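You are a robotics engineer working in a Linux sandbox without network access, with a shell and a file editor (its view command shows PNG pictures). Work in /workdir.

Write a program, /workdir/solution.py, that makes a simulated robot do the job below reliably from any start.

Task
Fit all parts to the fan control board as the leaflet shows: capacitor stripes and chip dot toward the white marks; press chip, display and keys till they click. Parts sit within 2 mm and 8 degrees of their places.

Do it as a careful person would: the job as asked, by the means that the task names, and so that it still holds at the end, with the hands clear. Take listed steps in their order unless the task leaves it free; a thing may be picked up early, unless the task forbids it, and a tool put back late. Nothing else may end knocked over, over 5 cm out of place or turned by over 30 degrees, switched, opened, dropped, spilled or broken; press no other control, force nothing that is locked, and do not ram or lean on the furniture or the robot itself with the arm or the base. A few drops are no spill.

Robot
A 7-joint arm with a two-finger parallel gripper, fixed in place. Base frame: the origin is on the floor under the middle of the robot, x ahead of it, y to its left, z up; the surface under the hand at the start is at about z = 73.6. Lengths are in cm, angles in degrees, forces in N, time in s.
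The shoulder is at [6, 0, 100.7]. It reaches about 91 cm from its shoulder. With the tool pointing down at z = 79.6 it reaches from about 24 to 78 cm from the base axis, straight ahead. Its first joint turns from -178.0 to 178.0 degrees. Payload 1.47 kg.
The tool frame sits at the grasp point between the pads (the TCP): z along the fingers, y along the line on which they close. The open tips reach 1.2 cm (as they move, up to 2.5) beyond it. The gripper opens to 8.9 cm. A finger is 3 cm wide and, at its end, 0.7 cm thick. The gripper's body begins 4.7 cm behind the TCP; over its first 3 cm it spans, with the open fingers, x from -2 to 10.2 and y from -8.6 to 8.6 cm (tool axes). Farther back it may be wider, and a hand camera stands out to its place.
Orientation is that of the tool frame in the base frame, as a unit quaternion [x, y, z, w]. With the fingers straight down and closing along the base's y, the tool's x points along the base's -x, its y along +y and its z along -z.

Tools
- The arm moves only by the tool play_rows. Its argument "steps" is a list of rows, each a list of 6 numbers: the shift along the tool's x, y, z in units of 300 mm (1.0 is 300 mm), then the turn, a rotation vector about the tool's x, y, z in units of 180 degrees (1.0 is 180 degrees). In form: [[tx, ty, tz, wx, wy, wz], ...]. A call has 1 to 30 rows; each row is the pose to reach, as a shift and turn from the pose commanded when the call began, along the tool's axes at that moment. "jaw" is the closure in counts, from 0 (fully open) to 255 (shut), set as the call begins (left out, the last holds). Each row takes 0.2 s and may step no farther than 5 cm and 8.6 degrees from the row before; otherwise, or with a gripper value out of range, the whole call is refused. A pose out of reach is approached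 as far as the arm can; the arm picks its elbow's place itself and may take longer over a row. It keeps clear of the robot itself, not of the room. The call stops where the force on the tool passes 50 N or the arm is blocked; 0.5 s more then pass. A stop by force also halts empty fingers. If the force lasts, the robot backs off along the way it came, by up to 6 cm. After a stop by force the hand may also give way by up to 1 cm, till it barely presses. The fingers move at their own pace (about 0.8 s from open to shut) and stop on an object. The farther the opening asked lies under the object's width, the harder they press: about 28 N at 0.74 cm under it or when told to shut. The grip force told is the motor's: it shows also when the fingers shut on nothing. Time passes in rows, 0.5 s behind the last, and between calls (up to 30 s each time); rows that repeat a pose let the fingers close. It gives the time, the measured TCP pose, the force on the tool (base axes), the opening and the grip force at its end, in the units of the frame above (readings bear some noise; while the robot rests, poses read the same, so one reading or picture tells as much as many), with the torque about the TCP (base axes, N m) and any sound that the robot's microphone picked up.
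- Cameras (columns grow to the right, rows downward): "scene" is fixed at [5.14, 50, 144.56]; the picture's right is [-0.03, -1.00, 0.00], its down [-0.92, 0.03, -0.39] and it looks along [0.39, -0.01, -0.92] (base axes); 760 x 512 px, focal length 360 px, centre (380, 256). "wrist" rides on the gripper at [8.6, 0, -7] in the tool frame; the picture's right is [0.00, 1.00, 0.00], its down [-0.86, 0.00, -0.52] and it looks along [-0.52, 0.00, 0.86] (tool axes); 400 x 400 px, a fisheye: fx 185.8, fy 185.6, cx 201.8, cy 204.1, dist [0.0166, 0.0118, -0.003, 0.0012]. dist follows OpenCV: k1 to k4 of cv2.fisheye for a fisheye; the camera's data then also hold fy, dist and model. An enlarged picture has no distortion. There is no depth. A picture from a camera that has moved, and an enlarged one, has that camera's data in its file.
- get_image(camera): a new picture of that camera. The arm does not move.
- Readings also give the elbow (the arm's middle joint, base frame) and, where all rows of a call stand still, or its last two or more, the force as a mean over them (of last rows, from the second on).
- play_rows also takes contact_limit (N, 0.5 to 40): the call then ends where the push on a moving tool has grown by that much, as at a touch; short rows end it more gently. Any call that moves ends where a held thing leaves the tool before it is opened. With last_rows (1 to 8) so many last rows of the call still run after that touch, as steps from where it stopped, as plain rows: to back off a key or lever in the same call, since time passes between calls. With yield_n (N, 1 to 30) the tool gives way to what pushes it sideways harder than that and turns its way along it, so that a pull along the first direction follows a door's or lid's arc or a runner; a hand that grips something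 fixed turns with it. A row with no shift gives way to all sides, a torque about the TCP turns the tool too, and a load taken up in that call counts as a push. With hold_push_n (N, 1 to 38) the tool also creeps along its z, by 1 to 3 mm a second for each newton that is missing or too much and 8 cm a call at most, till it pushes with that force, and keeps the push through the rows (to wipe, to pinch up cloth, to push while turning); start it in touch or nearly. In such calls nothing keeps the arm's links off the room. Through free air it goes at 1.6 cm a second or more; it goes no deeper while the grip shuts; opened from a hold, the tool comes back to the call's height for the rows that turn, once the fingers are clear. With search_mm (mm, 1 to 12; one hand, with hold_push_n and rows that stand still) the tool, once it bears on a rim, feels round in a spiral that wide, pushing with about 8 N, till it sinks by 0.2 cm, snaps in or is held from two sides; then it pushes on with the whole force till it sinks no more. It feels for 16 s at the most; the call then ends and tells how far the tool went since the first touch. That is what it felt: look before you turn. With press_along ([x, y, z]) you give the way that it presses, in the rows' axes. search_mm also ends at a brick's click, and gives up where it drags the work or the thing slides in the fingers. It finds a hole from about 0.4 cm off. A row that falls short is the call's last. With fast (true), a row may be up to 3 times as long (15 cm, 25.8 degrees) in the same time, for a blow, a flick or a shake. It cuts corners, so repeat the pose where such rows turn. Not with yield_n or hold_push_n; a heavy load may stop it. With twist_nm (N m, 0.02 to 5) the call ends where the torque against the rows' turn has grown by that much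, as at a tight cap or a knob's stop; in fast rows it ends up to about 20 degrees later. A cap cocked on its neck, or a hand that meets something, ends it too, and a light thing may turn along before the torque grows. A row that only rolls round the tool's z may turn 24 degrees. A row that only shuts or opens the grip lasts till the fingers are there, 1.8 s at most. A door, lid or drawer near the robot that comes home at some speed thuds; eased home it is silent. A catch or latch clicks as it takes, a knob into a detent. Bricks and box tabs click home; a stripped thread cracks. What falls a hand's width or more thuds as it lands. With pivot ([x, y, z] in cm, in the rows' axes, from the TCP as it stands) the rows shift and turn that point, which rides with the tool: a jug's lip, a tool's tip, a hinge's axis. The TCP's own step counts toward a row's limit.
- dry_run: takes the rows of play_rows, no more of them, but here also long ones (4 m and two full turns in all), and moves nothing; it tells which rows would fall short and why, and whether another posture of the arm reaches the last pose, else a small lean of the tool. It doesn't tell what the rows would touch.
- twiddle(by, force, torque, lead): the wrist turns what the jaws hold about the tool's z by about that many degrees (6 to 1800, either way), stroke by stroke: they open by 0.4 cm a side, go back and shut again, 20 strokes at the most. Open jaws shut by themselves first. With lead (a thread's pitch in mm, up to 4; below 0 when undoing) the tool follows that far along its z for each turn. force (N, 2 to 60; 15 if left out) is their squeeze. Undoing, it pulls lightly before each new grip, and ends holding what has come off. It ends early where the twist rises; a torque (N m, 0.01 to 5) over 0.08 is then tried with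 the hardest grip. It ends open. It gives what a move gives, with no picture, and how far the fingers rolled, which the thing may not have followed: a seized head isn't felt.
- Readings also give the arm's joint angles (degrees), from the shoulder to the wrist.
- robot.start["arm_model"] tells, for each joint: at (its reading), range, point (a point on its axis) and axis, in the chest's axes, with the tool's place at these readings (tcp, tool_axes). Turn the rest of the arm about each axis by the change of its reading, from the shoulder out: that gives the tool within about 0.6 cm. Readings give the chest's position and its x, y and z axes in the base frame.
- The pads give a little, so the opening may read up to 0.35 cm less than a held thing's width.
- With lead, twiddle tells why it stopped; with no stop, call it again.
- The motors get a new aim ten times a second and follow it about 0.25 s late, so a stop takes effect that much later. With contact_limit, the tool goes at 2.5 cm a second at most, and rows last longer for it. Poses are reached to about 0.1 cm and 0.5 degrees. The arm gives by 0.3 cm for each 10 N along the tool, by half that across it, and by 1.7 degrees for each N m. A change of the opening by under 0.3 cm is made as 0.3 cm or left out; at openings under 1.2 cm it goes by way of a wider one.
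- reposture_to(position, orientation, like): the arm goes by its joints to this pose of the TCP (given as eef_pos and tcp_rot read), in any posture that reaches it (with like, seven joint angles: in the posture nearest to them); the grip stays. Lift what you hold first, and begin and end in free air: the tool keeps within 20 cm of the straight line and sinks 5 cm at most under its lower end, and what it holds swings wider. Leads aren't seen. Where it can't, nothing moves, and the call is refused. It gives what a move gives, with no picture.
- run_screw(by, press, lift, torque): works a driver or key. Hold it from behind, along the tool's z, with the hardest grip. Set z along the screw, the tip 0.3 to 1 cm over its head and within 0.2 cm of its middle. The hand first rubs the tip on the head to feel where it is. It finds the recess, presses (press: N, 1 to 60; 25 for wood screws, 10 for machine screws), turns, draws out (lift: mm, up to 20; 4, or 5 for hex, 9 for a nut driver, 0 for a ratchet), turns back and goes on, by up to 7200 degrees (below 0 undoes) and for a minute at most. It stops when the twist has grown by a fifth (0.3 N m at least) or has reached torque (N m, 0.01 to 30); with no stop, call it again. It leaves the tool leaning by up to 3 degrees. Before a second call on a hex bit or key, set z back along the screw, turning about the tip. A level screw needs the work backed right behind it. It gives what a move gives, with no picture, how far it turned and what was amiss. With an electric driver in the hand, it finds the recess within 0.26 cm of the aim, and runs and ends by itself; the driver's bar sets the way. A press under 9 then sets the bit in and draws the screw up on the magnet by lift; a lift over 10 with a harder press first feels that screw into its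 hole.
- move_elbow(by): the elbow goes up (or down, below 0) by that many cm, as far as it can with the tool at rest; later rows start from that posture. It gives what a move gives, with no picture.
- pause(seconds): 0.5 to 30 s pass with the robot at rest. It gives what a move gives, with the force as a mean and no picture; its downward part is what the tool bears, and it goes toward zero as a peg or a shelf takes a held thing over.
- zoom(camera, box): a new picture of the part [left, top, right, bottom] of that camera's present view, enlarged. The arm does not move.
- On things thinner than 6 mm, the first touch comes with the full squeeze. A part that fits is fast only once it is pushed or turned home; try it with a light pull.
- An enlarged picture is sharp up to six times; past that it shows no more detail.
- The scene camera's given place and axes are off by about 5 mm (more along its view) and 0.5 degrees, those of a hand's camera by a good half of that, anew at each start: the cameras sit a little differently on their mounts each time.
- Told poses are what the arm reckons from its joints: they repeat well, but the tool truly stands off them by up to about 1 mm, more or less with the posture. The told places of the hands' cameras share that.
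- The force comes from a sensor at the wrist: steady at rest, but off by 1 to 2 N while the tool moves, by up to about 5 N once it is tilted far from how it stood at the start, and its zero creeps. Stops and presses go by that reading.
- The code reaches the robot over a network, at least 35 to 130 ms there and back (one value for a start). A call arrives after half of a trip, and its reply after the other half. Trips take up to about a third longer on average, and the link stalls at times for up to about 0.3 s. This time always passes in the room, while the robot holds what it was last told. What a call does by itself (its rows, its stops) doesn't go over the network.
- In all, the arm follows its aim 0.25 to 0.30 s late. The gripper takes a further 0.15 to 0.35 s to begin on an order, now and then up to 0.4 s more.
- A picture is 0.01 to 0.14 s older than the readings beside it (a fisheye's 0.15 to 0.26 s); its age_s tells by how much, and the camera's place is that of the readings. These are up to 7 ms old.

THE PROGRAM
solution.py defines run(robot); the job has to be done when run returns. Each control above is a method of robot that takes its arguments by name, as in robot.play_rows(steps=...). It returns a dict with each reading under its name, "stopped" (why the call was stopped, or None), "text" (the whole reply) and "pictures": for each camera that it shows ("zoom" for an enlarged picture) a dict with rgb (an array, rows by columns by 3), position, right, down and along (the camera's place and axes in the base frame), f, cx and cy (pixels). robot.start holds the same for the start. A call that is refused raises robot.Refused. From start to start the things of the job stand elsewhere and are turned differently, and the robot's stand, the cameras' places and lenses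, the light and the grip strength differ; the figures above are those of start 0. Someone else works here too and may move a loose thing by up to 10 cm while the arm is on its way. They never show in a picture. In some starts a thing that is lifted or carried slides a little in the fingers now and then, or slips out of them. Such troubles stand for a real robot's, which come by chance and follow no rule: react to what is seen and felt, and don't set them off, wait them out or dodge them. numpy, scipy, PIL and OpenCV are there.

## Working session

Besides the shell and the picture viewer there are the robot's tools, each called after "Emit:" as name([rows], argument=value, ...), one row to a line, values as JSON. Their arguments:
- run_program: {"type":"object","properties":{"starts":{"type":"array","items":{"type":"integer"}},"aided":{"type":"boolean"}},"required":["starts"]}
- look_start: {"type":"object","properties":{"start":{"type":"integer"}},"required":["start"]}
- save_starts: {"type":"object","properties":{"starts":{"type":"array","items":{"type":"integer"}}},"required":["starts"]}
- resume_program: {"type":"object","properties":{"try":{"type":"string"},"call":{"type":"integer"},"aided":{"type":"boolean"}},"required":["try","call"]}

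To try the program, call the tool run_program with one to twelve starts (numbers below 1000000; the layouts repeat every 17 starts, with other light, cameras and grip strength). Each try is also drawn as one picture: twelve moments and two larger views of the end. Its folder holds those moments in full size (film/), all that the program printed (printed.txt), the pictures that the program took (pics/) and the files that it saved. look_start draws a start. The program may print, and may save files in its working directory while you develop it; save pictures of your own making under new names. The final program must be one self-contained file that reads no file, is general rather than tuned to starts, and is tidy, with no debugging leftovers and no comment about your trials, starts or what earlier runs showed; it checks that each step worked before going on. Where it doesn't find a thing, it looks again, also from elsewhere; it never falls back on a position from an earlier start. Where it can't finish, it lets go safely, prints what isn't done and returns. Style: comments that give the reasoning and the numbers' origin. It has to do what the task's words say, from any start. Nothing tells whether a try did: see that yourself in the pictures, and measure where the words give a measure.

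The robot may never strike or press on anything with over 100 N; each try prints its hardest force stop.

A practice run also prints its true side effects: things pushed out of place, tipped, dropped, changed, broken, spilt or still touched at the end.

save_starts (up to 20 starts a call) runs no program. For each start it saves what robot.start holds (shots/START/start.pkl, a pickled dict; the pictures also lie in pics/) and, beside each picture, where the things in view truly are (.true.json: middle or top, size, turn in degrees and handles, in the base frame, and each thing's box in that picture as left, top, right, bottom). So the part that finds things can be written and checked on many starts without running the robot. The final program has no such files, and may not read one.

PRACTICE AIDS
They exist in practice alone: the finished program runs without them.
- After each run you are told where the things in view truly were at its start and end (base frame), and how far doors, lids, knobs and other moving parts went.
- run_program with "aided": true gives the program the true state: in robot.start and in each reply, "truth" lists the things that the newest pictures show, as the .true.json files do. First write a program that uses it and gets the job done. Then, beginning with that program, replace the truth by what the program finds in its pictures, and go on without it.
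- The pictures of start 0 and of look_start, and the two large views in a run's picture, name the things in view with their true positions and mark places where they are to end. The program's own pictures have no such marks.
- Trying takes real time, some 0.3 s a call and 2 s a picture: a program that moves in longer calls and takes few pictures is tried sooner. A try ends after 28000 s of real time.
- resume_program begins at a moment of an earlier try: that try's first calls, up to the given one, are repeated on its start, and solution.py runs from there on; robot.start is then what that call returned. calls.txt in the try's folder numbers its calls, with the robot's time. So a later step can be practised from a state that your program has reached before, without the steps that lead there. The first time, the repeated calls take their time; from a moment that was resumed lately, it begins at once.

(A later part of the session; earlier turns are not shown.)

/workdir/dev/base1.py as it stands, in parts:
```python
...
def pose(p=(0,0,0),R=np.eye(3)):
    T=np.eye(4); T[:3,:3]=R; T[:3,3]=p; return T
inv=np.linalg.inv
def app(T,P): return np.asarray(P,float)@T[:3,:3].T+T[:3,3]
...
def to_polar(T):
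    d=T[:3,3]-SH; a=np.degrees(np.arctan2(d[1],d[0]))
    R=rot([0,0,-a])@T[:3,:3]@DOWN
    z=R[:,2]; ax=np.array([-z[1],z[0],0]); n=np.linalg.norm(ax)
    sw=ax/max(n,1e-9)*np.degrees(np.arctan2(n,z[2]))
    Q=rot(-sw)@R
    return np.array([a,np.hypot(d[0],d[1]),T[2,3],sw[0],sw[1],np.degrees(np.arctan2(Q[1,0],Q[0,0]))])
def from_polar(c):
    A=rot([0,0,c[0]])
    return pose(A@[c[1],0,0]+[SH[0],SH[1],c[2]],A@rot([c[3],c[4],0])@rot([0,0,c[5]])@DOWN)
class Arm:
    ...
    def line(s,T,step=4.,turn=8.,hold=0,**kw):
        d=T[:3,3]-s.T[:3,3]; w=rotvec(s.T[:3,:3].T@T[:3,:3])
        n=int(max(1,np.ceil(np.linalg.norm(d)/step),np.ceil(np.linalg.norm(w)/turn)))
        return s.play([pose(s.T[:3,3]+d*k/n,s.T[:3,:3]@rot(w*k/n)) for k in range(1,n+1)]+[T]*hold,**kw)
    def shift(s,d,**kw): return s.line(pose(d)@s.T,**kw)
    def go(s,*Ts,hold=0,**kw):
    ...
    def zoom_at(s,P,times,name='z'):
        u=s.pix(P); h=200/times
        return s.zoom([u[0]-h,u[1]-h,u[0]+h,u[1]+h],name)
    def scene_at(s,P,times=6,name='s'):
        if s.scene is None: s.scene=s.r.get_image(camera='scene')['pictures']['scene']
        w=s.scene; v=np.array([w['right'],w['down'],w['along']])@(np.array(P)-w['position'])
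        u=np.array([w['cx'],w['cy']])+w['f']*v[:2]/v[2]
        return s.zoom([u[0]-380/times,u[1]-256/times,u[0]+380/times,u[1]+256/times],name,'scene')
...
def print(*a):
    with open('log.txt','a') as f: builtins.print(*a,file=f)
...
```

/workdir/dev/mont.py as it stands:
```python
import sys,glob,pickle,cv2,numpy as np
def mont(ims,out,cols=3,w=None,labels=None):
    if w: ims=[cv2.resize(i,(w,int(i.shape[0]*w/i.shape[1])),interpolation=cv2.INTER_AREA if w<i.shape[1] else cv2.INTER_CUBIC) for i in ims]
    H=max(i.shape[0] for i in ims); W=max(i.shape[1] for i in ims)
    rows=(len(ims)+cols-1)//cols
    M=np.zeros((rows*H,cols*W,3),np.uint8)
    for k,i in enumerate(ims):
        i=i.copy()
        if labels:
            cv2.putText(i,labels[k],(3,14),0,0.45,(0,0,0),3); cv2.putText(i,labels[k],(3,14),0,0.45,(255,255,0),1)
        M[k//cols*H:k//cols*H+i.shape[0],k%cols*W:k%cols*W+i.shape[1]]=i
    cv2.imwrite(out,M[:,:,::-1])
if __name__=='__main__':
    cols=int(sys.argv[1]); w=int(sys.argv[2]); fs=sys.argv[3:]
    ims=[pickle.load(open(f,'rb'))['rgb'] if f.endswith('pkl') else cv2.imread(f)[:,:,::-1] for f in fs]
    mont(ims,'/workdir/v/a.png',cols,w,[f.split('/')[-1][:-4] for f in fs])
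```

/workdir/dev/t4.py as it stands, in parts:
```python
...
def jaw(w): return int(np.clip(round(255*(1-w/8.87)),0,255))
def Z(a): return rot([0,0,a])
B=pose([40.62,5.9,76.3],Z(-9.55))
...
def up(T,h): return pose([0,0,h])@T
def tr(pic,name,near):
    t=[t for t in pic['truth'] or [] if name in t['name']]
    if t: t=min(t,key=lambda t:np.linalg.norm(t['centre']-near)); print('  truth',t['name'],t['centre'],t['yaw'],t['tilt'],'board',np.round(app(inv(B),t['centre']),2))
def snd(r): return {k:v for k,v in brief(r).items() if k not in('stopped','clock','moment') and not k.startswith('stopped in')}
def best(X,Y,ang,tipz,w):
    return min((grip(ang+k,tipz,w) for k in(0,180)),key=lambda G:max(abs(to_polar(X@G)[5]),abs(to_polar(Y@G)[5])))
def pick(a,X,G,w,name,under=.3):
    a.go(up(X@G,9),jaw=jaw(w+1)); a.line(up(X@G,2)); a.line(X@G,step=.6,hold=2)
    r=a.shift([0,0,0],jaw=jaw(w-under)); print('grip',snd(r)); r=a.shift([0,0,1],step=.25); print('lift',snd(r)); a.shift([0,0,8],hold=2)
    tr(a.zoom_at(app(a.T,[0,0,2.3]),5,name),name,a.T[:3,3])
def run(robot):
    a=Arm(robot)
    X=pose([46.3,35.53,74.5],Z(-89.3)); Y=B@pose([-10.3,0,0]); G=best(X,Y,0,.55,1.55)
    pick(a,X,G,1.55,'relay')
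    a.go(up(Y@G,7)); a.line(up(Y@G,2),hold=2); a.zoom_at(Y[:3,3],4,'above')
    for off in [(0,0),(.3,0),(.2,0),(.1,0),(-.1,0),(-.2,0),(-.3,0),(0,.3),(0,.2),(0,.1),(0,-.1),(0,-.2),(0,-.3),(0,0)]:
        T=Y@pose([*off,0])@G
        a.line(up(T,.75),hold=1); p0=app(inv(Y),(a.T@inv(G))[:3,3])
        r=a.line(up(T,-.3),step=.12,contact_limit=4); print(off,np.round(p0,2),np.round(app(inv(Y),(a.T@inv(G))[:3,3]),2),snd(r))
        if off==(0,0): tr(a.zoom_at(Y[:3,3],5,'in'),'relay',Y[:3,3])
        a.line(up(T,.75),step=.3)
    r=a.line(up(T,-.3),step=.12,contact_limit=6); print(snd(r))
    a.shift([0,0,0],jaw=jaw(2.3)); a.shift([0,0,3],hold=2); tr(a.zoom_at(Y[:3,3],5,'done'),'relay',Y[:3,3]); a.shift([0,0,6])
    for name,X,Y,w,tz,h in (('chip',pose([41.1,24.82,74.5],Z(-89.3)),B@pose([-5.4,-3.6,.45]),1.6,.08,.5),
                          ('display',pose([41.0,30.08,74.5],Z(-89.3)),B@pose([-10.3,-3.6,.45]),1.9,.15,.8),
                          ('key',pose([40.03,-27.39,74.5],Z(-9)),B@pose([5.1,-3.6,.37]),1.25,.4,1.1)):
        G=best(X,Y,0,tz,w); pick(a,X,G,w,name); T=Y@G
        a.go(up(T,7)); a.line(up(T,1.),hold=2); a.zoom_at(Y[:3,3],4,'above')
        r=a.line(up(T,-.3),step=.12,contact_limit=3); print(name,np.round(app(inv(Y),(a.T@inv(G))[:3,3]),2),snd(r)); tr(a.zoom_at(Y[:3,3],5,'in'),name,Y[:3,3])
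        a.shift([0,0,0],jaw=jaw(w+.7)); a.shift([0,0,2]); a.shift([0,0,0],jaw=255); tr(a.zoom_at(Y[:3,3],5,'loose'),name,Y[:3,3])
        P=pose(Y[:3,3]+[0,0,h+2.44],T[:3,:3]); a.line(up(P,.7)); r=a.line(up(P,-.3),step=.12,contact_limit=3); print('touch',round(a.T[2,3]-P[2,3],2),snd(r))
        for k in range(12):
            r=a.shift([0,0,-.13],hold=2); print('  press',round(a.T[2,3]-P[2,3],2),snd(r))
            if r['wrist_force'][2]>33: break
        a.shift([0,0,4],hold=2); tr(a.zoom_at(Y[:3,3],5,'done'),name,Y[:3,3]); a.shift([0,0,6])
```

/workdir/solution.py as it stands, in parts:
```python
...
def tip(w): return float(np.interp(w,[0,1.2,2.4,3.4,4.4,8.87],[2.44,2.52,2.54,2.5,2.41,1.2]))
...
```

Emit:
run_program(starts=[9], aided=true)

```text
start 9: the program ran to its end; ended at 187 s after 152 calls; force stops 0; side effects: none; picture: runs/008_start9/film.png
truly, at the start (base frame, cm): fan control board middle [40.6, 5.9, 75.1], turned -9.0 degrees; round buzzer middle [34.8, 48.3, 73.8], turned -86.0 degrees; terminal strip middle [40.9, 35.4, 75.0], turned -89.0 degrees; blue relay middle [46.3, 35.5, 75.0], turned -89.0 degrees; blue relay middle [46.4, 30.2, 75.0], turned -89.0 degrees; blue relay middle [46.5, 24.9, 75.0], turned -89.0 degrees; small purple capacitor middle [47.4, -22.2, 75.2], turned 91.0 degrees; small purple capacitor middle [47.5, -27.5, 75.2], turned -89.0 degrees; tall brown capacitor middle [31.1, -37.5, 73.9], turned 45.0 degrees; tall brown capacitor middle [47.3, -16.9, 75.5], turned 91.0 degrees; yellow filter capacitor middle [44.9, 46.4, 73.6], turned -61.0 degrees; copper choke middle [36.9, 39.9, 73.8], turned -14.0 degrees; finned board cooler middle [40.8, -36.7, 73.9], turned -150.0 degrees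; grey motor capacitor middle [59.1, -19.1, 73.8], turned -47.0 degrees; small transformer middle [57.0, 44.8, 74.7], turned -145.0 degrees; long chip middle [41.1, 24.8, 74.5], turned -89.0 degrees
truly, at the end (base frame, cm): fan control board middle [40.6, 5.9, 75.1], turned -9.0 degrees; round buzzer middle [34.8, 48.3, 73.8], turned -86.0 degrees; terminal strip middle [40.9, 35.4, 75.0], turned -89.0 degrees; blue relay middle [30.4, 7.6, 77.0], turned -9.0 degrees; blue relay middle [46.4, 30.2, 75.0], turned -89.0 degrees; blue relay middle [46.5, 24.9, 75.0], turned -89.0 degrees; small purple capacitor middle [47.4, -22.2, 75.2], turned 91.0 degrees; small purple capacitor middle [47.5, -27.5, 75.2], turned -89.0 degrees; tall brown capacitor middle [31.1, -37.5, 73.9], turned 45.0 degrees; tall brown capacitor middle [47.3, -16.9, 75.5], turned 91.0 degrees; yellow filter capacitor middle [44.9, 46.4, 73.6], turned -61.0 degrees; copper choke middle [36.9, 39.9, 73.8], turned -14.0 degrees; finned board cooler middle [40.8, -36.7, 73.9], turned -150.0 degrees; grey motor capacitor middle [59.1, -19.1, 73.8], turned -47.0 degrees; small transformer middle [57.0, 44.8, 74.7], turned -145.0 degrees; long chip middle [34.7, 3.2, 76.8], turned -9.0 degrees
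```

```bash
cd /workdir && grep -v STOP runs/008_start9/log.txt | sed "s/'//g; s/mean force: [^]]*\], //; s/eef_pos: [^]]*\], //" | cut -c1-190; python3 dev/mont.py 5 320 runs/008_start9/*.pkl
```

```text
grip {wrist_force: [-0.2, 0.1, 0.5], width: 1.56, grip_force: 18.1}
lift {wrist_force: [-0.1, -0.1, 0.1], width: 1.56, grip_force: 17.8}
  truth blue relay [46.3, 35.6, 84.0] -89.0 0 board [ 0.67 30.23  7.7 ]
(0, 0) [ 0.03 -0.08  0.74] [0.04 0.   0.3 ] {wrist_force: [1.2, 0.2, -2.2], width: 1.56, grip_force: 17.8}
  truth blue relay [30.4, 7.6, 77.1] -10.0 0 board [-10.36  -0.02   0.8 ]
(0.3, 0) [0.28 0.02 0.68] [0.31 0.   0.46] {wrist_force: [0.2, 0.1, 0.5], width: 1.56, grip_force: 18.0}
(0.2, 0) [ 0.15 -0.02  0.66] [0.21 0.01 0.47] {wrist_force: [-0.2, 0.3, 0.4], width: 1.56, grip_force: 18.2}
(0.1, 0) [ 0.13 -0.07  0.67] [0.1  0.01 0.35] {wrist_force: [-0.4, 0.0, 0.0], width: 1.56, grip_force: 17.6}
(-0.1, 0) [-0.08 -0.05  0.79] [-0.02 -0.03  0.38] {wrist_force: [-0.2, 0.1, 1.0], width: 1.56, grip_force: 18.0}
(-0.2, 0) [-0.18  0.09  0.78] [-0.19 -0.04  0.45] {wrist_force: [-0.2, -0.1, 0.8], width: 1.56, grip_force: 17.5}
(-0.3, 0) [-0.24  0.04  0.76] [-0.29 -0.04  0.45] {wrist_force: [0.0, -0.3, 0.0], width: 1.56, grip_force: 17.8}
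(0, 0.3) [-0.03  0.31  0.73] [-0.    0.32  0.46] {wrist_force: [-0.1, 0.0, 0.1], width: 1.56, grip_force: 18.1}
(0, 0.2) [-0.05  0.26  0.75] [0.01 0.29 0.45] {wrist_force: [-0.2, -0.1, -0.1], width: 1.56, grip_force: 17.4}
(0, 0.1) [-0.06  0.12  0.73] [-0.01  0.18  0.44] {wrist_force: [0.0, -0.1, 0.5], width: 1.56, grip_force: 18.1}
(0, -0.1) [ 0.   -0.16  0.74] [ 0.11 -0.06  0.35] {wrist_force: [0.7, 0.6, -0.4], width: 1.56, grip_force: 18.4}
(0, -0.2) [ 0.01 -0.18  0.8 ] [ 0.04 -0.17  0.43] {wrist_force: [0.2, 0.2, 0.4], width: 1.56, grip_force: 18.4}
(0, -0.3) [-0.1  -0.33  0.64] [-0.01 -0.27  0.45] {wrist_force: [-0.3, -0.3, 0.7], width: 1.56, grip_force: 17.6}
(0, 0) [0.08 0.01 0.77] [0.02 0.02 0.34] {wrist_force: [0.9, -0.1, -1.0], width: 1.56, grip_force: 17.9}
  truth blue relay [30.4, 7.6, 77.2] -9.0 0 board [-10.36  -0.02   0.9 ]
{wrist_force: [1.0, -0.2, -1.5], width: 1.56, grip_force: 18.1}
  truth blue relay [30.4, 7.6, 77.1] -9.0 0 board [-10.36  -0.02   0.8 ]
grip {wrist_force: [-0.1, -0.3, 0.5], width: 1.43, grip_force: 15.4}
lift {wrist_force: [0.0, -0.4, 0.0], width: 1.43, grip_force: 15.5}
  truth long chip [41.1, 24.7, 83.5] -89.0 0 board [-2.65 18.62  7.2 ]
chip [0.04 0.03 0.34] {wrist_force: [-0.2, -0.5, 0.2], width: 1.43, grip_force: 15.2}
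  truth long chip [34.7, 3.3, 77.1] -10.0 0 board [-5.41 -3.55  0.8 ]
  truth long chip [34.7, 3.2, 76.9] -9.0 0 board [-5.39 -3.64  0.6 ]
touch 0.18 {wrist_force: [0.1, -0.5, 0.7], width: 0.0, grip_force: 21.9}
  press 0.17 {wrist_force: [-0.3, -0.6, 2.8], width: 0.0, grip_force: 21.8}
  press 0.16 {wrist_force: [-2.2, -1.1, 6.3], width: 0.0, grip_force: 22.3}
  press 0.15 {wrist_force: [-4.9, -1.7, 12.6], width: 0.0, grip_force: 21.9}
  press 0.14 {wrist_force: [-6.3, -2.1, 15.8], width: 0.0, grip_force: 22.1}
  press 0.14 {wrist_force: [-7.7, -2.3, 18.8], width: 0.0, grip_force: 21.9}
  press 0.13 {wrist_force: [-8.9, -2.5, 22.1], width: 0.0, grip_force: 21.8}
  press 0.05 {wrist_force: [-10.7, -2.8, 25.1], width: 0.0, grip_force: 21.8, heard: snap}
  press 0.05 {wrist_force: [-12.2, -2.9, 28.6], width: 0.0, grip_force: 22.4}
  press 0.05 {wrist_force: [-13.7, -3.1, 31.8], width: 0.0, grip_force: 22.1}
  press 0.04 {wrist_force: [-16.4, -3.0, 38.1], width: 0.0, grip_force: 22.1}
  truth long chip [34.7, 3.2, 76.8] -9.0 0 board [-5.39 -3.64  0.5 ]
grip {wrist_force: [-0.2, -0.6, 0.0], width: 1.87, grip_force: 18.1}
lift {wrist_force: [0.1, -0.6, 0.1], width: 1.87, grip_force: 18.9}
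display [ 0.07 -0.02  0.36] {wrist_force: [0.0, -0.4, 0.1], width: 1.87, grip_force: 18.0}
touch 0.63 {wrist_force: [-0.3, -0.5, 0.0], width: 0.0, grip_force: 21.1}
  press 0.54 {wrist_force: [-0.4, -0.4, 0.8], width: 0.0, grip_force: 21.3}
  press 0.53 {wrist_force: [-1.6, 0.1, 5.5], width: 0.0, grip_force: 20.8}
  press 0.57 {wrist_force: [-1.9, 0.5, 8.1], width: 0.0, grip_force: 21.2}
  press 0.56 {wrist_force: [-3.4, 0.7, 11.5], width: 0.0, grip_force: 22.2}
  press 0.56 {wrist_force: [-5.0, 0.3, 14.7], width: 0.0, grip_force: 21.4}
  press 0.56 {wrist_force: [-6.2, -0.1, 17.8], width: 0.0, grip_force: 22.5}
  press 0.55 {wrist_force: [-6.9, 0.8, 22.4], width: 0.0, grip_force: 22.2}
  press 0.51 {wrist_force: [-7.2, -0.7, 25.1], width: 0.0, grip_force: 22.0}
  press 0.51 {wrist_force: [-8.5, -1.0, 28.3], width: 0.0, grip_force: 22.0}
  press 0.51 {wrist_force: [-9.8, -1.0, 31.4], width: 0.0, grip_force: 21.7}
  press 0.5 {wrist_force: [-12.3, -1.2, 37.7], width: 0.0, grip_force: 22.3}
grip {wrist_force: [0.1, -0.9, 0.0], width: 1.19, grip_force: 15.8}
lift {wrist_force: [0.0, -0.8, -0.2], width: 1.19, grip_force: 16.0}
key [0.11 0.03 0.38] {wrist_force: [0.4, -0.3, -0.4], width: 1.19, grip_force: 16.5}
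touch 0.18 {wrist_force: [0.0, -1.0, 0.6], width: 0.0, grip_force: 22.3}
  press 0.17 {wrist_force: [-0.6, -1.2, 2.8], width: 0.0, grip_force: 21.9}
  press 0.15 {wrist_force: [-1.2, -0.7, 5.7], width: 0.0, grip_force: 22.0}
  press 0.03 {wrist_force: [-3.7, -0.4, 10.6], width: 0.0, grip_force: 22.1, heard: snap}
  press 0.02 {wrist_force: [-4.9, -0.4, 13.8], width: 0.0, grip_force: 22.1}
  press 0.02 {wrist_force: [-5.2, -1.6, 16.7], width: 0.0, grip_force: 22.2}
  press 0.01 {wrist_force: [-7.8, -1.1, 21.0], width: 0.0, grip_force: 22.0}
  press 0.01 {wrist_force: [-9.7, -2.9, 27.5], width: 0.0, grip_force: 22.1}
  press -0.0 {wrist_force: [-11.2, -3.4, 31.0], width: 0.0, grip_force: 21.4}
  press -0.0 {wrist_force: [-12.6, -3.7, 34.4], width: 0.0, grip_force: 22.0}
```

View /workdir/v/a.png

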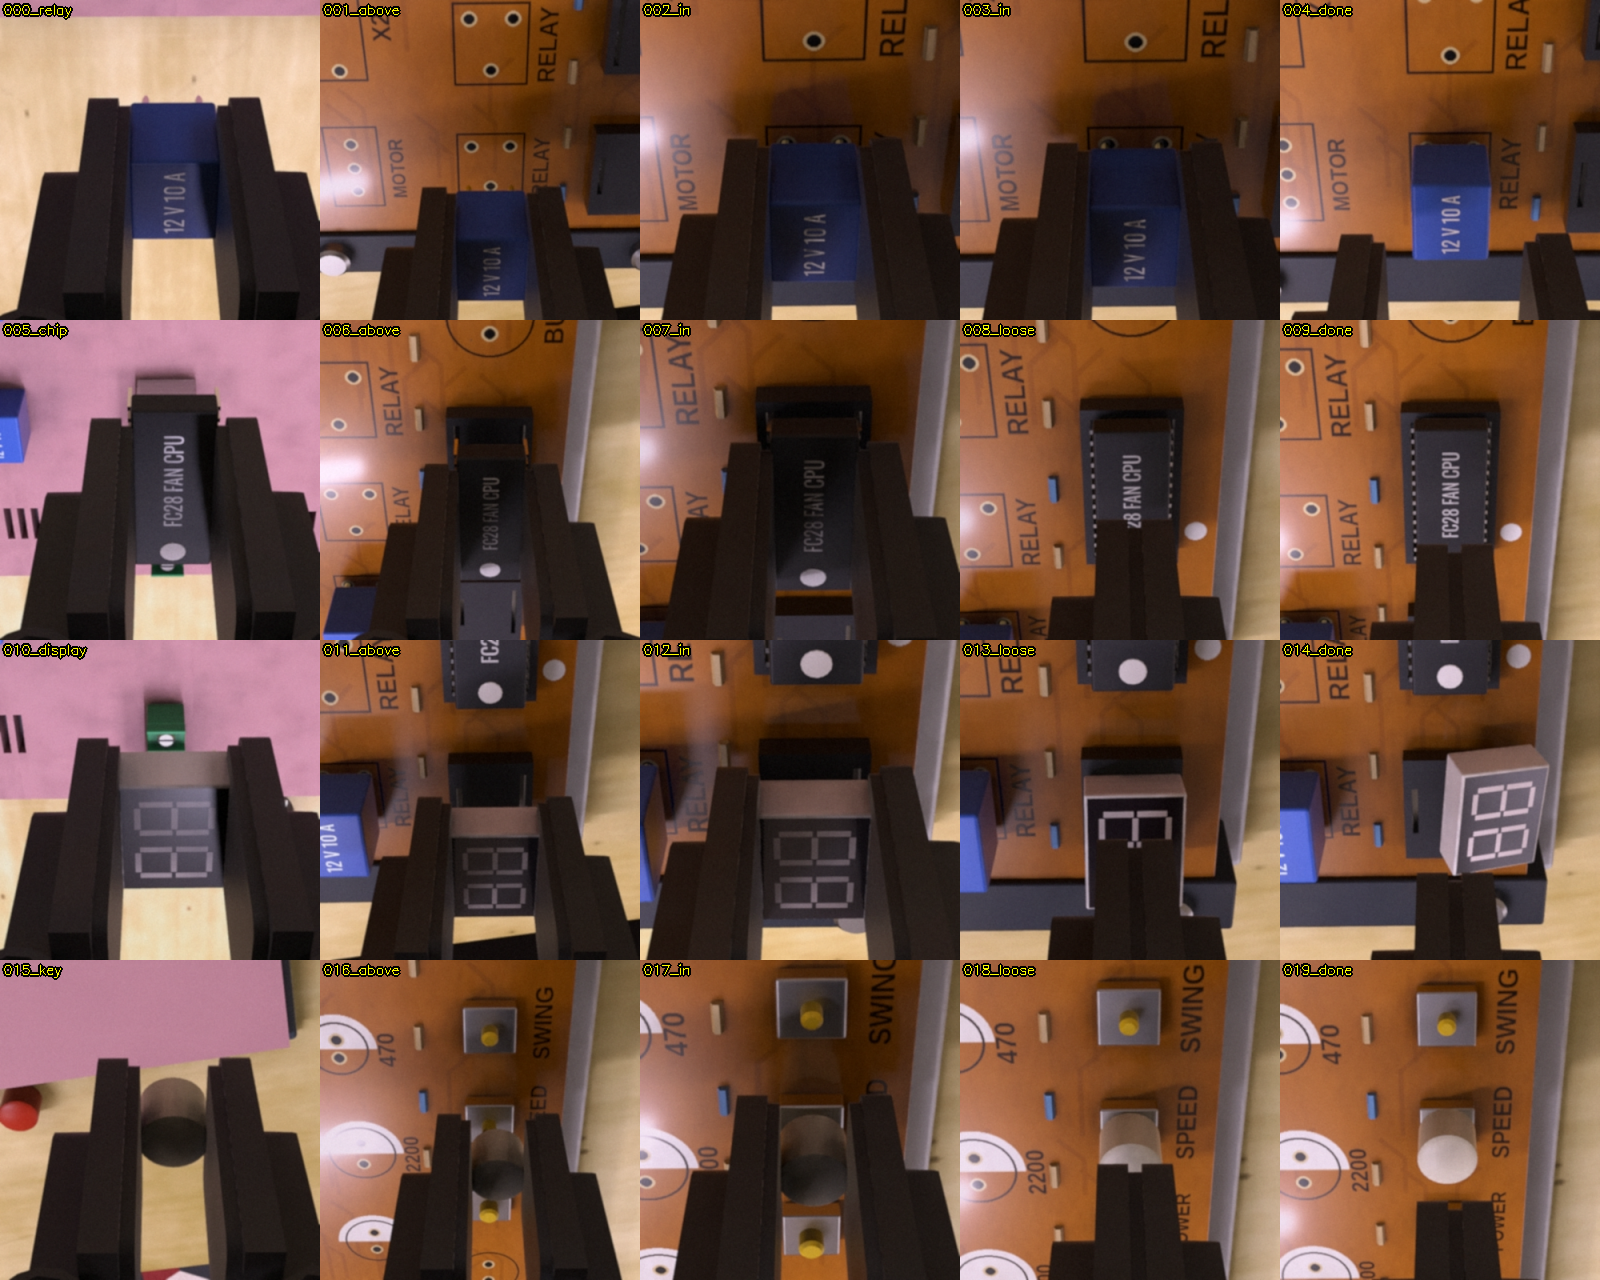

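```bash
cd /workdir && python3 - <<'E'
s=open('dev/t4.py').read()
open('dev/base2.py','w').write(s[:s.index('def run(')])
E
cat > dev/t5.py <<'E'
def show(a,name):
    sc=a.scene; c=np.array(sc['position']); print('scene',c)
    for sw,tw in ((80,0),(80,90)):
        T=from_polar([35,45,112,sw,0,tw]); a.go(T,hold=2); a.scene_at(app(a.T,[0,0,2.5]),10,name)
    a.go(from_polar([25,42,100,0,0,0]))
def run(robot):
    a=Arm(robot)
    def where(): return np.round(app(inv(Y),(a.T@inv(G))[:3,3]),2)
    X=pose([46.3,35.53,74.5],Z(-89.3)); Y=B@pose([-10.3,0,0]); G=best(X,Y,0,.55,1.55)
    pick(a,X,G,1.55,'relay'); show(a,'relaypins')
    a.go(up(Y@G,7)); a.line(up(Y@G,2),hold=2)
    for off in [(0,0),(.1,0),(-.1,0),(0,.1),(0,-.1),(0.25,0)]:
        T=Y@pose([*off,0])@G
        a.line(up(T,.7),hold=1); print(off,where())
        for k in range(5):
            r=a.shift([0,0,-.2],hold=2); print('   ',where(),snd(r))
        tr(a.zoom_at(Y[:3,3],5,'in'),'relay',Y[:3,3])
        r=a.shift([0,0,.5],hold=2); print('  pull',where(),snd(r))
        r=a.shift([0,0,.6],hold=2); print('  pull',where(),snd(r))
    r=a.shift([0,0,0],hold=5,hold_push_n=10,search_mm=4); print('search',where(),snd(r),r['text'],r['clock'])
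    tr(a.zoom_at(Y[:3,3],5,'in'),'relay',Y[:3,3])
    a.shift([0,0,0],jaw=jaw(2.3)); a.shift([0,0,3],hold=2); tr(a.zoom_at(Y[:3,3],5,'done'),'relay',Y[:3,3]); a.shift([0,0,6])
    name,X,Y,w,tz,h='display',pose([41.0,30.08,74.5],Z(-89.3)),B@pose([-10.3,-3.6,.45]),1.9,.2,.8
    G=best(X,Y,0,tz,w); pick(a,X,G,w,name); T=Y@G; show(a,'disppins')
    a.go(up(T,7)); a.line(up(T,1.),hold=2)
    for off in [(0,0),(.1,0),(-.1,0),(0,.1),(0,-.1),(0,.2),(0,-.2),(.2,0),(-.2,0)]:
        T=Y@pose([*off,0])@G
        a.line(up(T,.7),hold=1); print(off,where())
        r=a.shift([0,0,-.7],step=.2,hold=2); print('   ',where(),snd(r))
        r=a.shift([0,0,.7],hold=1)
    a.shift([0,0,5]); a.go(up(X@G,6)); r=a.line(X@G,step=.4,contact_limit=8); a.shift([0,0,0],jaw=jaw(3)); a.shift([0,0,5])
E
cat dev/base1.py dev/base2.py dev/t5.py > solution.py
```

```text
(no output)
```

Emit:
run_program(starts=[9], aided=true)

```text
start 9: the program ran to its end; ended at 158 s after 120 calls; force stops 0; side effects: none; picture: runs/009_start9/film.png
truly, at the start (base frame, cm): fan control board middle [40.6, 5.9, 75.1], turned -9.0 degrees; round buzzer middle [34.8, 48.3, 73.8], turned -86.0 degrees; terminal strip middle [40.9, 35.4, 75.0], turned -89.0 degrees; blue relay middle [46.3, 35.5, 75.0], turned -89.0 degrees; blue relay middle [46.4, 30.2, 75.0], turned -89.0 degrees; blue relay middle [46.5, 24.9, 75.0], turned -89.0 degrees; small purple capacitor middle [47.4, -22.2, 75.2], turned 91.0 degrees; small purple capacitor middle [47.5, -27.5, 75.2], turned -89.0 degrees; tall brown capacitor middle [31.1, -37.5, 73.9], turned 45.0 degrees; tall brown capacitor middle [47.3, -16.9, 75.5], turned 91.0 degrees; yellow filter capacitor middle [44.9, 46.4, 73.6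], turned -61.0 degrees; copper choke middle [36.9, 39.9, 73.8], turned -14.0 degrees; finned board cooler middle [40.8, -36.7, 73.9], turned -150.0 degrees; grey motor capacitor middle [59.1, -19.1, 73.8], turned -47.0 degrees; small transformer middle [57.0, 44.8, 74.7], turned -145.0 degrees; long chip middle [41.1, 24.8, 74.5], turned -89.0 degrees
truly, at the end (base frame, cm): fan control board middle [40.8, 5.9, 75.1], turned -9.0 degrees; round buzzer middle [34.8, 48.3, 73.8], turned -86.0 degrees; terminal strip middle [40.9, 35.4, 75.0], turned -89.0 degrees; blue relay middle [30.7, 7.5, 76.8], turned -9.0 degrees; blue relay middle [46.4, 30.2, 75.0], turned -89.0 degrees; blue relay middle [46.5, 24.9, 75.0], turned -89.0 degrees; tall brown capacitor middle [31.1, -37.5, 73.9], turned 45.0 degrees; tall brown capacitor middle [47.3, -16.9, 75.5], turned 91.0 degrees; yellow filter capacitor middle [44.9, 46.4, 73.6], turned -61.0 degrees; copper choke middle [36.9, 39.9, 73.8], turned -14.0 degrees; finned board cooler middle [40.8, -36.7, 73.9], turned -150.0 degrees; grey motor capacitor middle [59.1, -19.1, 73.8], turned -47.0 degrees; small transformer middle [57.0, 44.8, 74.7], turned -145.0 degrees; long chip middle [41.1, 24.8, 74.5], turned -89.0 degrees; two-digit display middle [41.0, 30.1, 74.7], turned -89.0 degrees; relay foam pad middle [43.7, 30.2, 73.8], turned -89.0 degrees
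```

```bash
cd /workdir && cat > dev/lg <<'E'
#!/bin/bash
grep -v STOP $1/log.txt | sed "s/'//g; s/mean force: [^]]*\], //; s/eef_pos: [^]]*\], //; s/wrist_force/F/; s/grip_force/g/" | cut -c1-${2:-190}
E
chmod +x dev/lg; d=$(ls -d runs/* | tail -1); dev/lg $d 900; python3 dev/mont.py 4 400 $d/*pins.pkl $d/*done.pkl
```

```text
grip {F: [-0.2, 0.1, 0.5], width: 1.56, g: 18.1}
lift {F: [-0.1, -0.1, 0.1], width: 1.56, g: 17.8}
  truth blue relay [46.3, 35.6, 84.0] -89.0 0 board [ 0.67 30.23  7.7 ]
scene [  5.21  64.78 128.17]
(0, 0) [0.01 0.01 0.69]
    [0.03 0.01 0.69] {F: [-1.6, -0.5, 5.7], width: 1.56, g: 18.0}
    [0.11 0.03 0.71] {F: [-3.1, -0.9, 10.9], width: 1.56, g: 17.5}
    [0.13 0.05 0.7 ] {F: [-3.2, -2.5, 15.2], width: 1.56, g: 17.9}
    [0.18 0.11 0.66] {F: [-4.6, -2.7, 20.2], width: 1.56, g: 17.7}
    [0.23 0.12 0.62] {F: [-6.5, -2.1, 25.2], width: 1.56, g: 17.7}
  truth blue relay [30.8, 7.6, 77.3] -10.0 0 board [-9.97  0.05  1.  ]
  pull [0.23 0.12 0.62] {F: [-0.3, 0.2, 8.8], width: 1.56, g: 18.1}
  pull [-0.02 -0.    0.8 ] {F: [0.0, -0.1, 0.1], width: 1.56, g: 17.6}
(0.1, 0) [0.13 0.   0.66]
    [0.19 0.04 0.63] {F: [-0.4, -0.2, 3.5], width: 1.56, g: 18.0}
    [0.26 0.08 0.63] {F: [-0.6, -1.6, 7.0], width: 1.56, g: 18.0}
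    [0.26 0.09 0.63] {F: [-2.6, -2.6, 12.8], width: 1.56, g: 17.9}
    [0.34 0.15 0.64] {F: [-4.2, -2.8, 17.8], width: 1.56, g: 17.2}
    [0.38 0.18 0.63] {F: [-6.2, -2.0, 22.7], width: 1.56, g: 17.5}
  truth blue relay [30.9, 7.7, 77.3] -9.0 0 board [-9.88  0.16  1.  ]
  pull [0.4  0.18 0.63] {F: [-0.5, -0.6, 9.0], width: 1.56, g: 18.4}
  pull [0.14 0.05 0.8 ] {F: [0.0, 0.0, 0.1], width: 1.56, g: 17.3}
(-0.1, 0) [-0.07  0.01  0.7 ]
    [-0.04  0.01  0.56] {F: [0.2, -0.1, 2.1], width: 1.56, g: 18.3}
    [-0.04  0.01  0.56] {F: [-3.0, -1.2, 9.3], width: 1.56, g: 18.2}
    [-0.04  0.01  0.56] {F: [-5.6, -2.0, 15.1], width: 1.56, g: 18.4}
    [-0.09  0.03  0.27] {F: [-4.2, -0.4, 11.9], width: 1.56, g: 17.6}
    [-0.08  0.03  0.11] {F: [-4.5, -1.2, 12.5], width: 1.56, g: 18.0}
  truth blue relay [30.5, 7.6, 76.8] -9.0 1 board [-10.26  -0.     0.5 ]
  pull [-0.08  0.02  0.11] {F: [1.4, 0.3, -2.8], width: 1.56, g: 18.0}
  pull [-0.14 -0.03  0.56] {F: [1.9, -0.3, -7.6], width: 1.56, g: 17.7}
(0, 0.1) [-0.1   0.04  0.66]
    [-0.1   0.05  0.54] {F: [-2.6, 1.0, -6.8], width: 1.56, g: 18.3}
    [-0.12  0.05  0.28] {F: [-2.6, 0.5, -6.8], width: 1.56, g: 17.8}
    [-0.12  0.07  0.25] {F: [-4.8, -0.8, -2.7], width: 1.56, g: 18.4}
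    [-0.12  0.06  0.25] {F: [-6.7, -0.5, 3.3], width: 1.56, g: 17.6}
    [-0.12  0.06  0.24] {F: [-9.1, -1.1, 9.1], width: 1.56, g: 17.9}
  truth blue relay [30.4, 7.6, 76.9] -10.0 1 board [-10.36  -0.02   0.6 ]
  pull [-0.12  0.06  0.25] {F: [-3.1, 0.4, -5.5], width: 1.56, g: 17.6}
  pull [-0.06  0.06  0.8 ] {F: [-2.9, 0.5, -6.3], width: 1.56, g: 18.5}
(0, -0.1) [-0.01 -0.09  0.67]
    [-0.01 -0.1   0.47] {F: [-3.2, 0.6, -6.7], width: 1.56, g: 18.1}
    [-0.02 -0.13  0.33] {F: [-3.1, 0.6, -6.7], width: 1.56, g: 17.9}
    [-0.03 -0.09  0.23] {F: [-4.8, 0.5, -2.7], width: 1.56, g: 18.2}
    [-0.03 -0.09  0.23] {F: [-7.3, -0.3, 3.2], width: 1.56, g: 17.6}
    [-0.02 -0.09  0.23] {F: [-9.9, -1.1, 9.0], width: 1.56, g: 18.0}
  truth blue relay [30.5, 7.5, 76.9] -10.0 1 board [-10.25  -0.1    0.6 ]
  pull [-0.02 -0.09  0.23] {F: [-3.6, 0.7, -5.6], width: 1.56, g: 18.2}
  pull [ 0.07 -0.08  0.77] {F: [-2.2, -0.1, -6.6], width: 1.56, g: 17.7}
(0.25, 0) [0.15 0.   0.75]
    [0.16 0.01 0.52] {F: [-3.2, 0.2, -6.4], width: 1.56, g: 18.3}
    [0.14 0.04 0.35] {F: [-3.6, 0.2, -6.7], width: 1.56, g: 17.5}
    [0.17 0.02 0.23] {F: [-5.2, -0.1, -3.3], width: 1.56, g: 17.9}
    [0.17 0.02 0.23] {F: [-8.1, -1.0, 3.0], width: 1.56, g: 18.3}
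    [0.17 0.01 0.23] {F: [-10.5, -1.7, 9.0], width: 1.56, g: 18.6}
  truth blue relay [30.7, 7.5, 76.9] -9.0 1 board [-10.05  -0.07   0.6 ]
  pull [0.18 0.02 0.23] {F: [-4.1, 0.2, -6.1], width: 1.56, g: 17.7}
  pull [0.28 0.01 0.89] {F: [-0.6, 0.5, -6.6], width: 1.56, g: 18.3}
search [ 0.2  -0.07  0.11] {F: [-0.6, -1.6, 0.0], width: 1.56, g: 17.7, the tool went since the first touch: [-0.04, -0.09, -0.06]} clock: 88.3
eef_pos: [30.62, 7.5, 79.49]
tcp_rot: [0.997, -0.078, 0.005, -0.001]
F: [-0.6, -1.6, 0.0]
mean force: [-1.87, -0.61, 7.35]
moment: [0.01, 0.01, -0.02]
width: 1.56
g: 17.7
joint angles: [22.7, -21.9, -7.2, 171.7, -5.8, 29.5, 30.0]
elbow: [0.69, -2.9, 129.8]
joints allow a turn about the tools z of: [170.0, -250.0]
the tool went since the first touch: [-0.04, -0.09, -0.06]
chest position: [-0.01, 0.0, 100.7]
chest axes: [[1.0, 0.0, 0.0], [0.0, 1.0, 0.0001], [0.0, -0.0001, 1.0]]
stopped in row 6: it sank and bears again, or is held from two sides; the commanded pose is now the measured one 88.3
  truth blue relay [30.7, 7.5, 76.8] -9.0 0 board [-10.05  -0.07   0.5 ]
  truth blue relay [30.7, 7.5, 76.8] -9.0 0 board [-10.05  -0.07   0.5 ]
grip {F: [0.1, -0.7, 0.2], width: 1.87, g: 18.5}
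lift {F: [-0.1, -0.5, 0.1], width: 1.87, g: 18.1}
scene [  5.21  64.78 128.17]
(0, 0) [ 0.05 -0.05  0.77]
    [0.12 0.03 0.38] {F: [-1.9, -2.1, 8.6], width: 1.87, g: 18.6}
(0.1, 0) [0.13 0.02 0.68]
    [0.13 0.08 0.4 ] {F: [-4.4, -2.2, 12.5], width: 1.87, g: 18.4}
(-0.1, 0) [-0.09 -0.05  0.7 ]
    [-0.   -0.02  0.38] {F: [-1.9, -2.3, 10.6], width: 1.87, g: 19.2}
(0, 0.1) [0.07 0.07 0.69]
    [0.15 0.12 0.37] {F: [-1.4, -2.1, 10.2], width: 1.87, g: 18.4}
(0, -0.1) [ 0.03 -0.06  0.79]
    [ 0.09 -0.08  0.37] {F: [-2.0, -0.4, 8.6], width: 1.87, g: 18.6}
(0, 0.2) [0.04 0.18 0.71]
    [0.1  0.27 0.37] {F: [-3.2, -2.3, 11.3], width: 1.87, g: 18.1}
(0, -0.2) [ 0.06 -0.23  0.67]
    [ 0.16 -0.18  0.35] {F: [-2.6, -0.7, 8.9], width: 1.87, g: 18.7}
(0.2, 0) [ 0.29 -0.02  0.76]
    [ 0.32 -0.02  0.1 ] {F: [0.1, -0.8, 0.2], width: 1.87, g: 17.9}
(-0.2, 0) [-0.14 -0.09  0.7 ]
    [-0.1  -0.02  0.36] {F: [-2.7, -1.8, 8.7], width: 1.87, g: 18.0}
```

View /workdir/v/a.png

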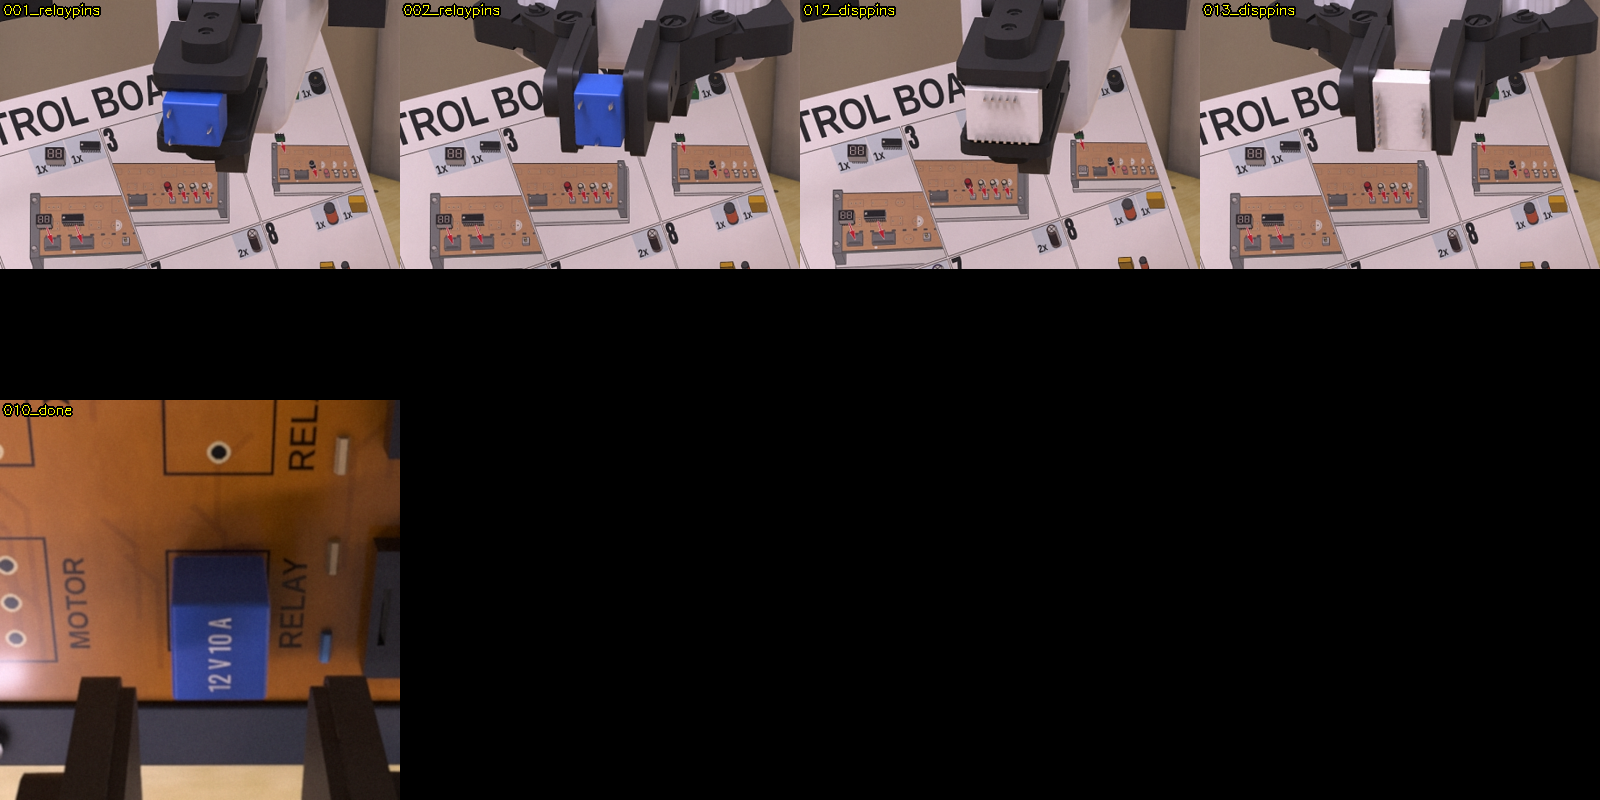

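```bash
cd /workdir
cat > dev/t6.py <<'E'
def lying(c,zdir,cz):
    z=np.array([*zdir,0.]); z/=np.linalg.norm(z); y=np.array([0,0,1.]); return pose(np.array(c)-z*cz,np.c_[np.cross(y,z),y,z])
def side(cross,lean,t,w,clear=.15):
    # part frame: y up. lean: from vertical toward the part's top. cross: height on the part where the tip edge crosses the axis
    l=np.radians(lean); z=np.array([0,-np.cos(l),-np.sin(l)]); x=np.array([0,np.sin(l),-np.cos(l)]); R=np.c_[x,np.cross(z,x),z]
    if lean==0: return pose([0,-t/2+clear,cross],R)@pose([0,0,-tip(w)])
    return pose([0,0,cross],R)@pose([1.5-(t/2-clear)/np.sin(l),0,-tip(w)])
def pick2(a,X,G,w,name):
    a.go(up(X@G,10),jaw=jaw(w+1)); a.line(up(X@G,2)); r=a.line(X@G,step=.4,hold=2,contact_limit=5); print('at',snd(r),r['stopped'],r['joint angles'])
    a.zoom_at(X[:3,3],4,'pre')
    r=a.shift([0,0,0],jaw=jaw(w-.4)); print('grip',snd(r)); r=a.shift([0,0,1],step=.25); print('lift',snd(r)); a.shift([0,0,9],hold=2)
    tr(a.zoom_at(app(a.T,[0,0,2.5]),5,name),name,a.T[:3,3])
def put(a,Y,G,w,name,lim=4):
    T=Y@G; a.go(up(T,10)); a.line(up(T,1.),hold=1); r=a.line(up(T,-.5),step=.12,contact_limit=lim)
    print('put',name,np.round((a.T@inv(G))[:3,3]-Y[:3,3],2),snd(r),r['joint angles']); tr(a.zoom_at(Y[:3,3],4,'in'),name,Y[:3,3])
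    a.shift([0,0,0],jaw=jaw(w+.8)); a.shift([0,0,4],step=1,hold=2); tr(a.zoom_at(Y[:3,3],5,'done'),name,Y[:3,3]); a.shift([0,0,7])
def run(robot):
    a=Arm(robot)
    for name,c,zd,w,t,h,place,wi in (('choke',[36.9,39.9,73.85],(.234,.972),1.5,1.5,1.9,(-2.7,3.6),1.5),('yellow',[44.9,46.4,73.65],(-.874,-.486),2.6,1.1,1.9,(-6.3,3.6),1.1),
                                  ('brown',[31.1,-37.5,73.9],(-.703,.711),1.6,1.6,2.6,(.3,-.2),1.6),('cooler',[40.8,-36.7,73.9],(.5,-.866),2.3,1.6,2.5,(5.8,3.6),1.6)):
        X=lying(c,zd,(h-.5)/2); Y=lying([35.5,30,74.5+t/2],(-.71,.7),h/2)
        G=min((side(h/2,0,t,w)@pose(R=Z(k)) for k in(0,180)),key=lambda G:max(abs(to_polar(X@G)[5]),abs(to_polar(Y@G)[5])))
        print('====',name); pick2(a,X,G,w,name); put(a,Y,G,w,name)
        G=side((3-(t/2-.15)/.866)*.5+.15,60,t,w); pick2(a,Y,G,w,name)
        S=pose([35.5,30,74.5],Z(45)); put(a,S,G,w,name)
        Y=B@pose([*place,0]); G=best(S,Y,0,h-1.2,wi); pick2(a,S,G,wi,name); put(a,Y,G,wi,name,12)
E
cat dev/base1.py dev/base2.py dev/t6.py > solution.py
```

```text
(no output)
```

Emit:
run_program(starts=[9], aided=true)

```text
start 9: the program ran to its end; ended at 262 s after 192 calls; force stops 0; side effects: none; picture: runs/010_start9/film.png
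truly, at the start (base frame, cm): fan control board middle [40.6, 5.9, 75.1], turned -9.0 degrees; round buzzer middle [34.8, 48.3, 73.8], turned -86.0 degrees; terminal strip middle [40.9, 35.4, 75.0], turned -89.0 degrees; blue relay middle [46.3, 35.5, 75.0], turned -89.0 degrees; blue relay middle [46.4, 30.2, 75.0], turned -89.0 degrees; blue relay middle [46.5, 24.9, 75.0], turned -89.0 degrees; small purple capacitor middle [47.4, -22.2, 75.2], turned 91.0 degrees; small purple capacitor middle [47.5, -27.5, 75.2], turned -89.0 degrees; tall brown capacitor middle [31.1, -37.5, 73.9], turned 45.0 degrees; tall brown capacitor middle [47.3, -16.9, 75.5], turned 91.0 degrees; yellow filter capacitor middle [44.9, 46.4, 73.6], turned -61.0 degrees; copper choke middle [36.9, 39.9, 73.8], turned -14.0 degrees; finned board cooler middle [40.8, -36.7, 73.9], turned -150.0 degrees; grey motor capacitor middle [59.1, -19.1, 73.8], turned -47.0 degrees; small transformer middle [57.0, 44.8, 74.7], turned -145.0 degrees; long chip middle [41.1, 24.8, 74.5], turned -89.0 degrees
truly, at the end (base frame, cm): fan control board middle [40.6, 5.9, 75.1], turned -9.0 degrees; round buzzer middle [34.8, 48.3, 73.8], turned -86.0 degrees; terminal strip middle [40.9, 35.4, 75.0], turned -89.0 degrees; blue relay middle [46.3, 35.5, 75.0], turned -89.0 degrees; blue relay middle [46.4, 30.2, 75.0], turned -89.0 degrees; blue relay middle [46.5, 25.0, 75.0], turned -89.0 degrees; small purple capacitor middle [47.4, -22.2, 75.2], turned 91.0 degrees; small purple capacitor middle [47.5, -27.5, 75.2], turned -89.0 degrees; tall brown capacitor middle [37.0, 23.8, 75.3], turned 165.0 degrees; tall brown capacitor middle [47.3, -16.9, 75.5], turned 91.0 degrees; yellow filter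 capacitor middle [33.4, 32.5, 75.0], turned 54.0 degrees; copper choke middle [36.9, 39.9, 73.8], turned -13.0 degrees; finned board cooler middle [39.0, -45.1, 73.9], turned -152.0 degrees; grey motor capacitor middle [59.1, -19.1, 73.8], turned -47.0 degrees; small transformer middle [57.0, 44.8, 74.7], turned -145.0 degrees; long chip middle [41.1, 24.8, 74.5], turned -89.0 degrees
```

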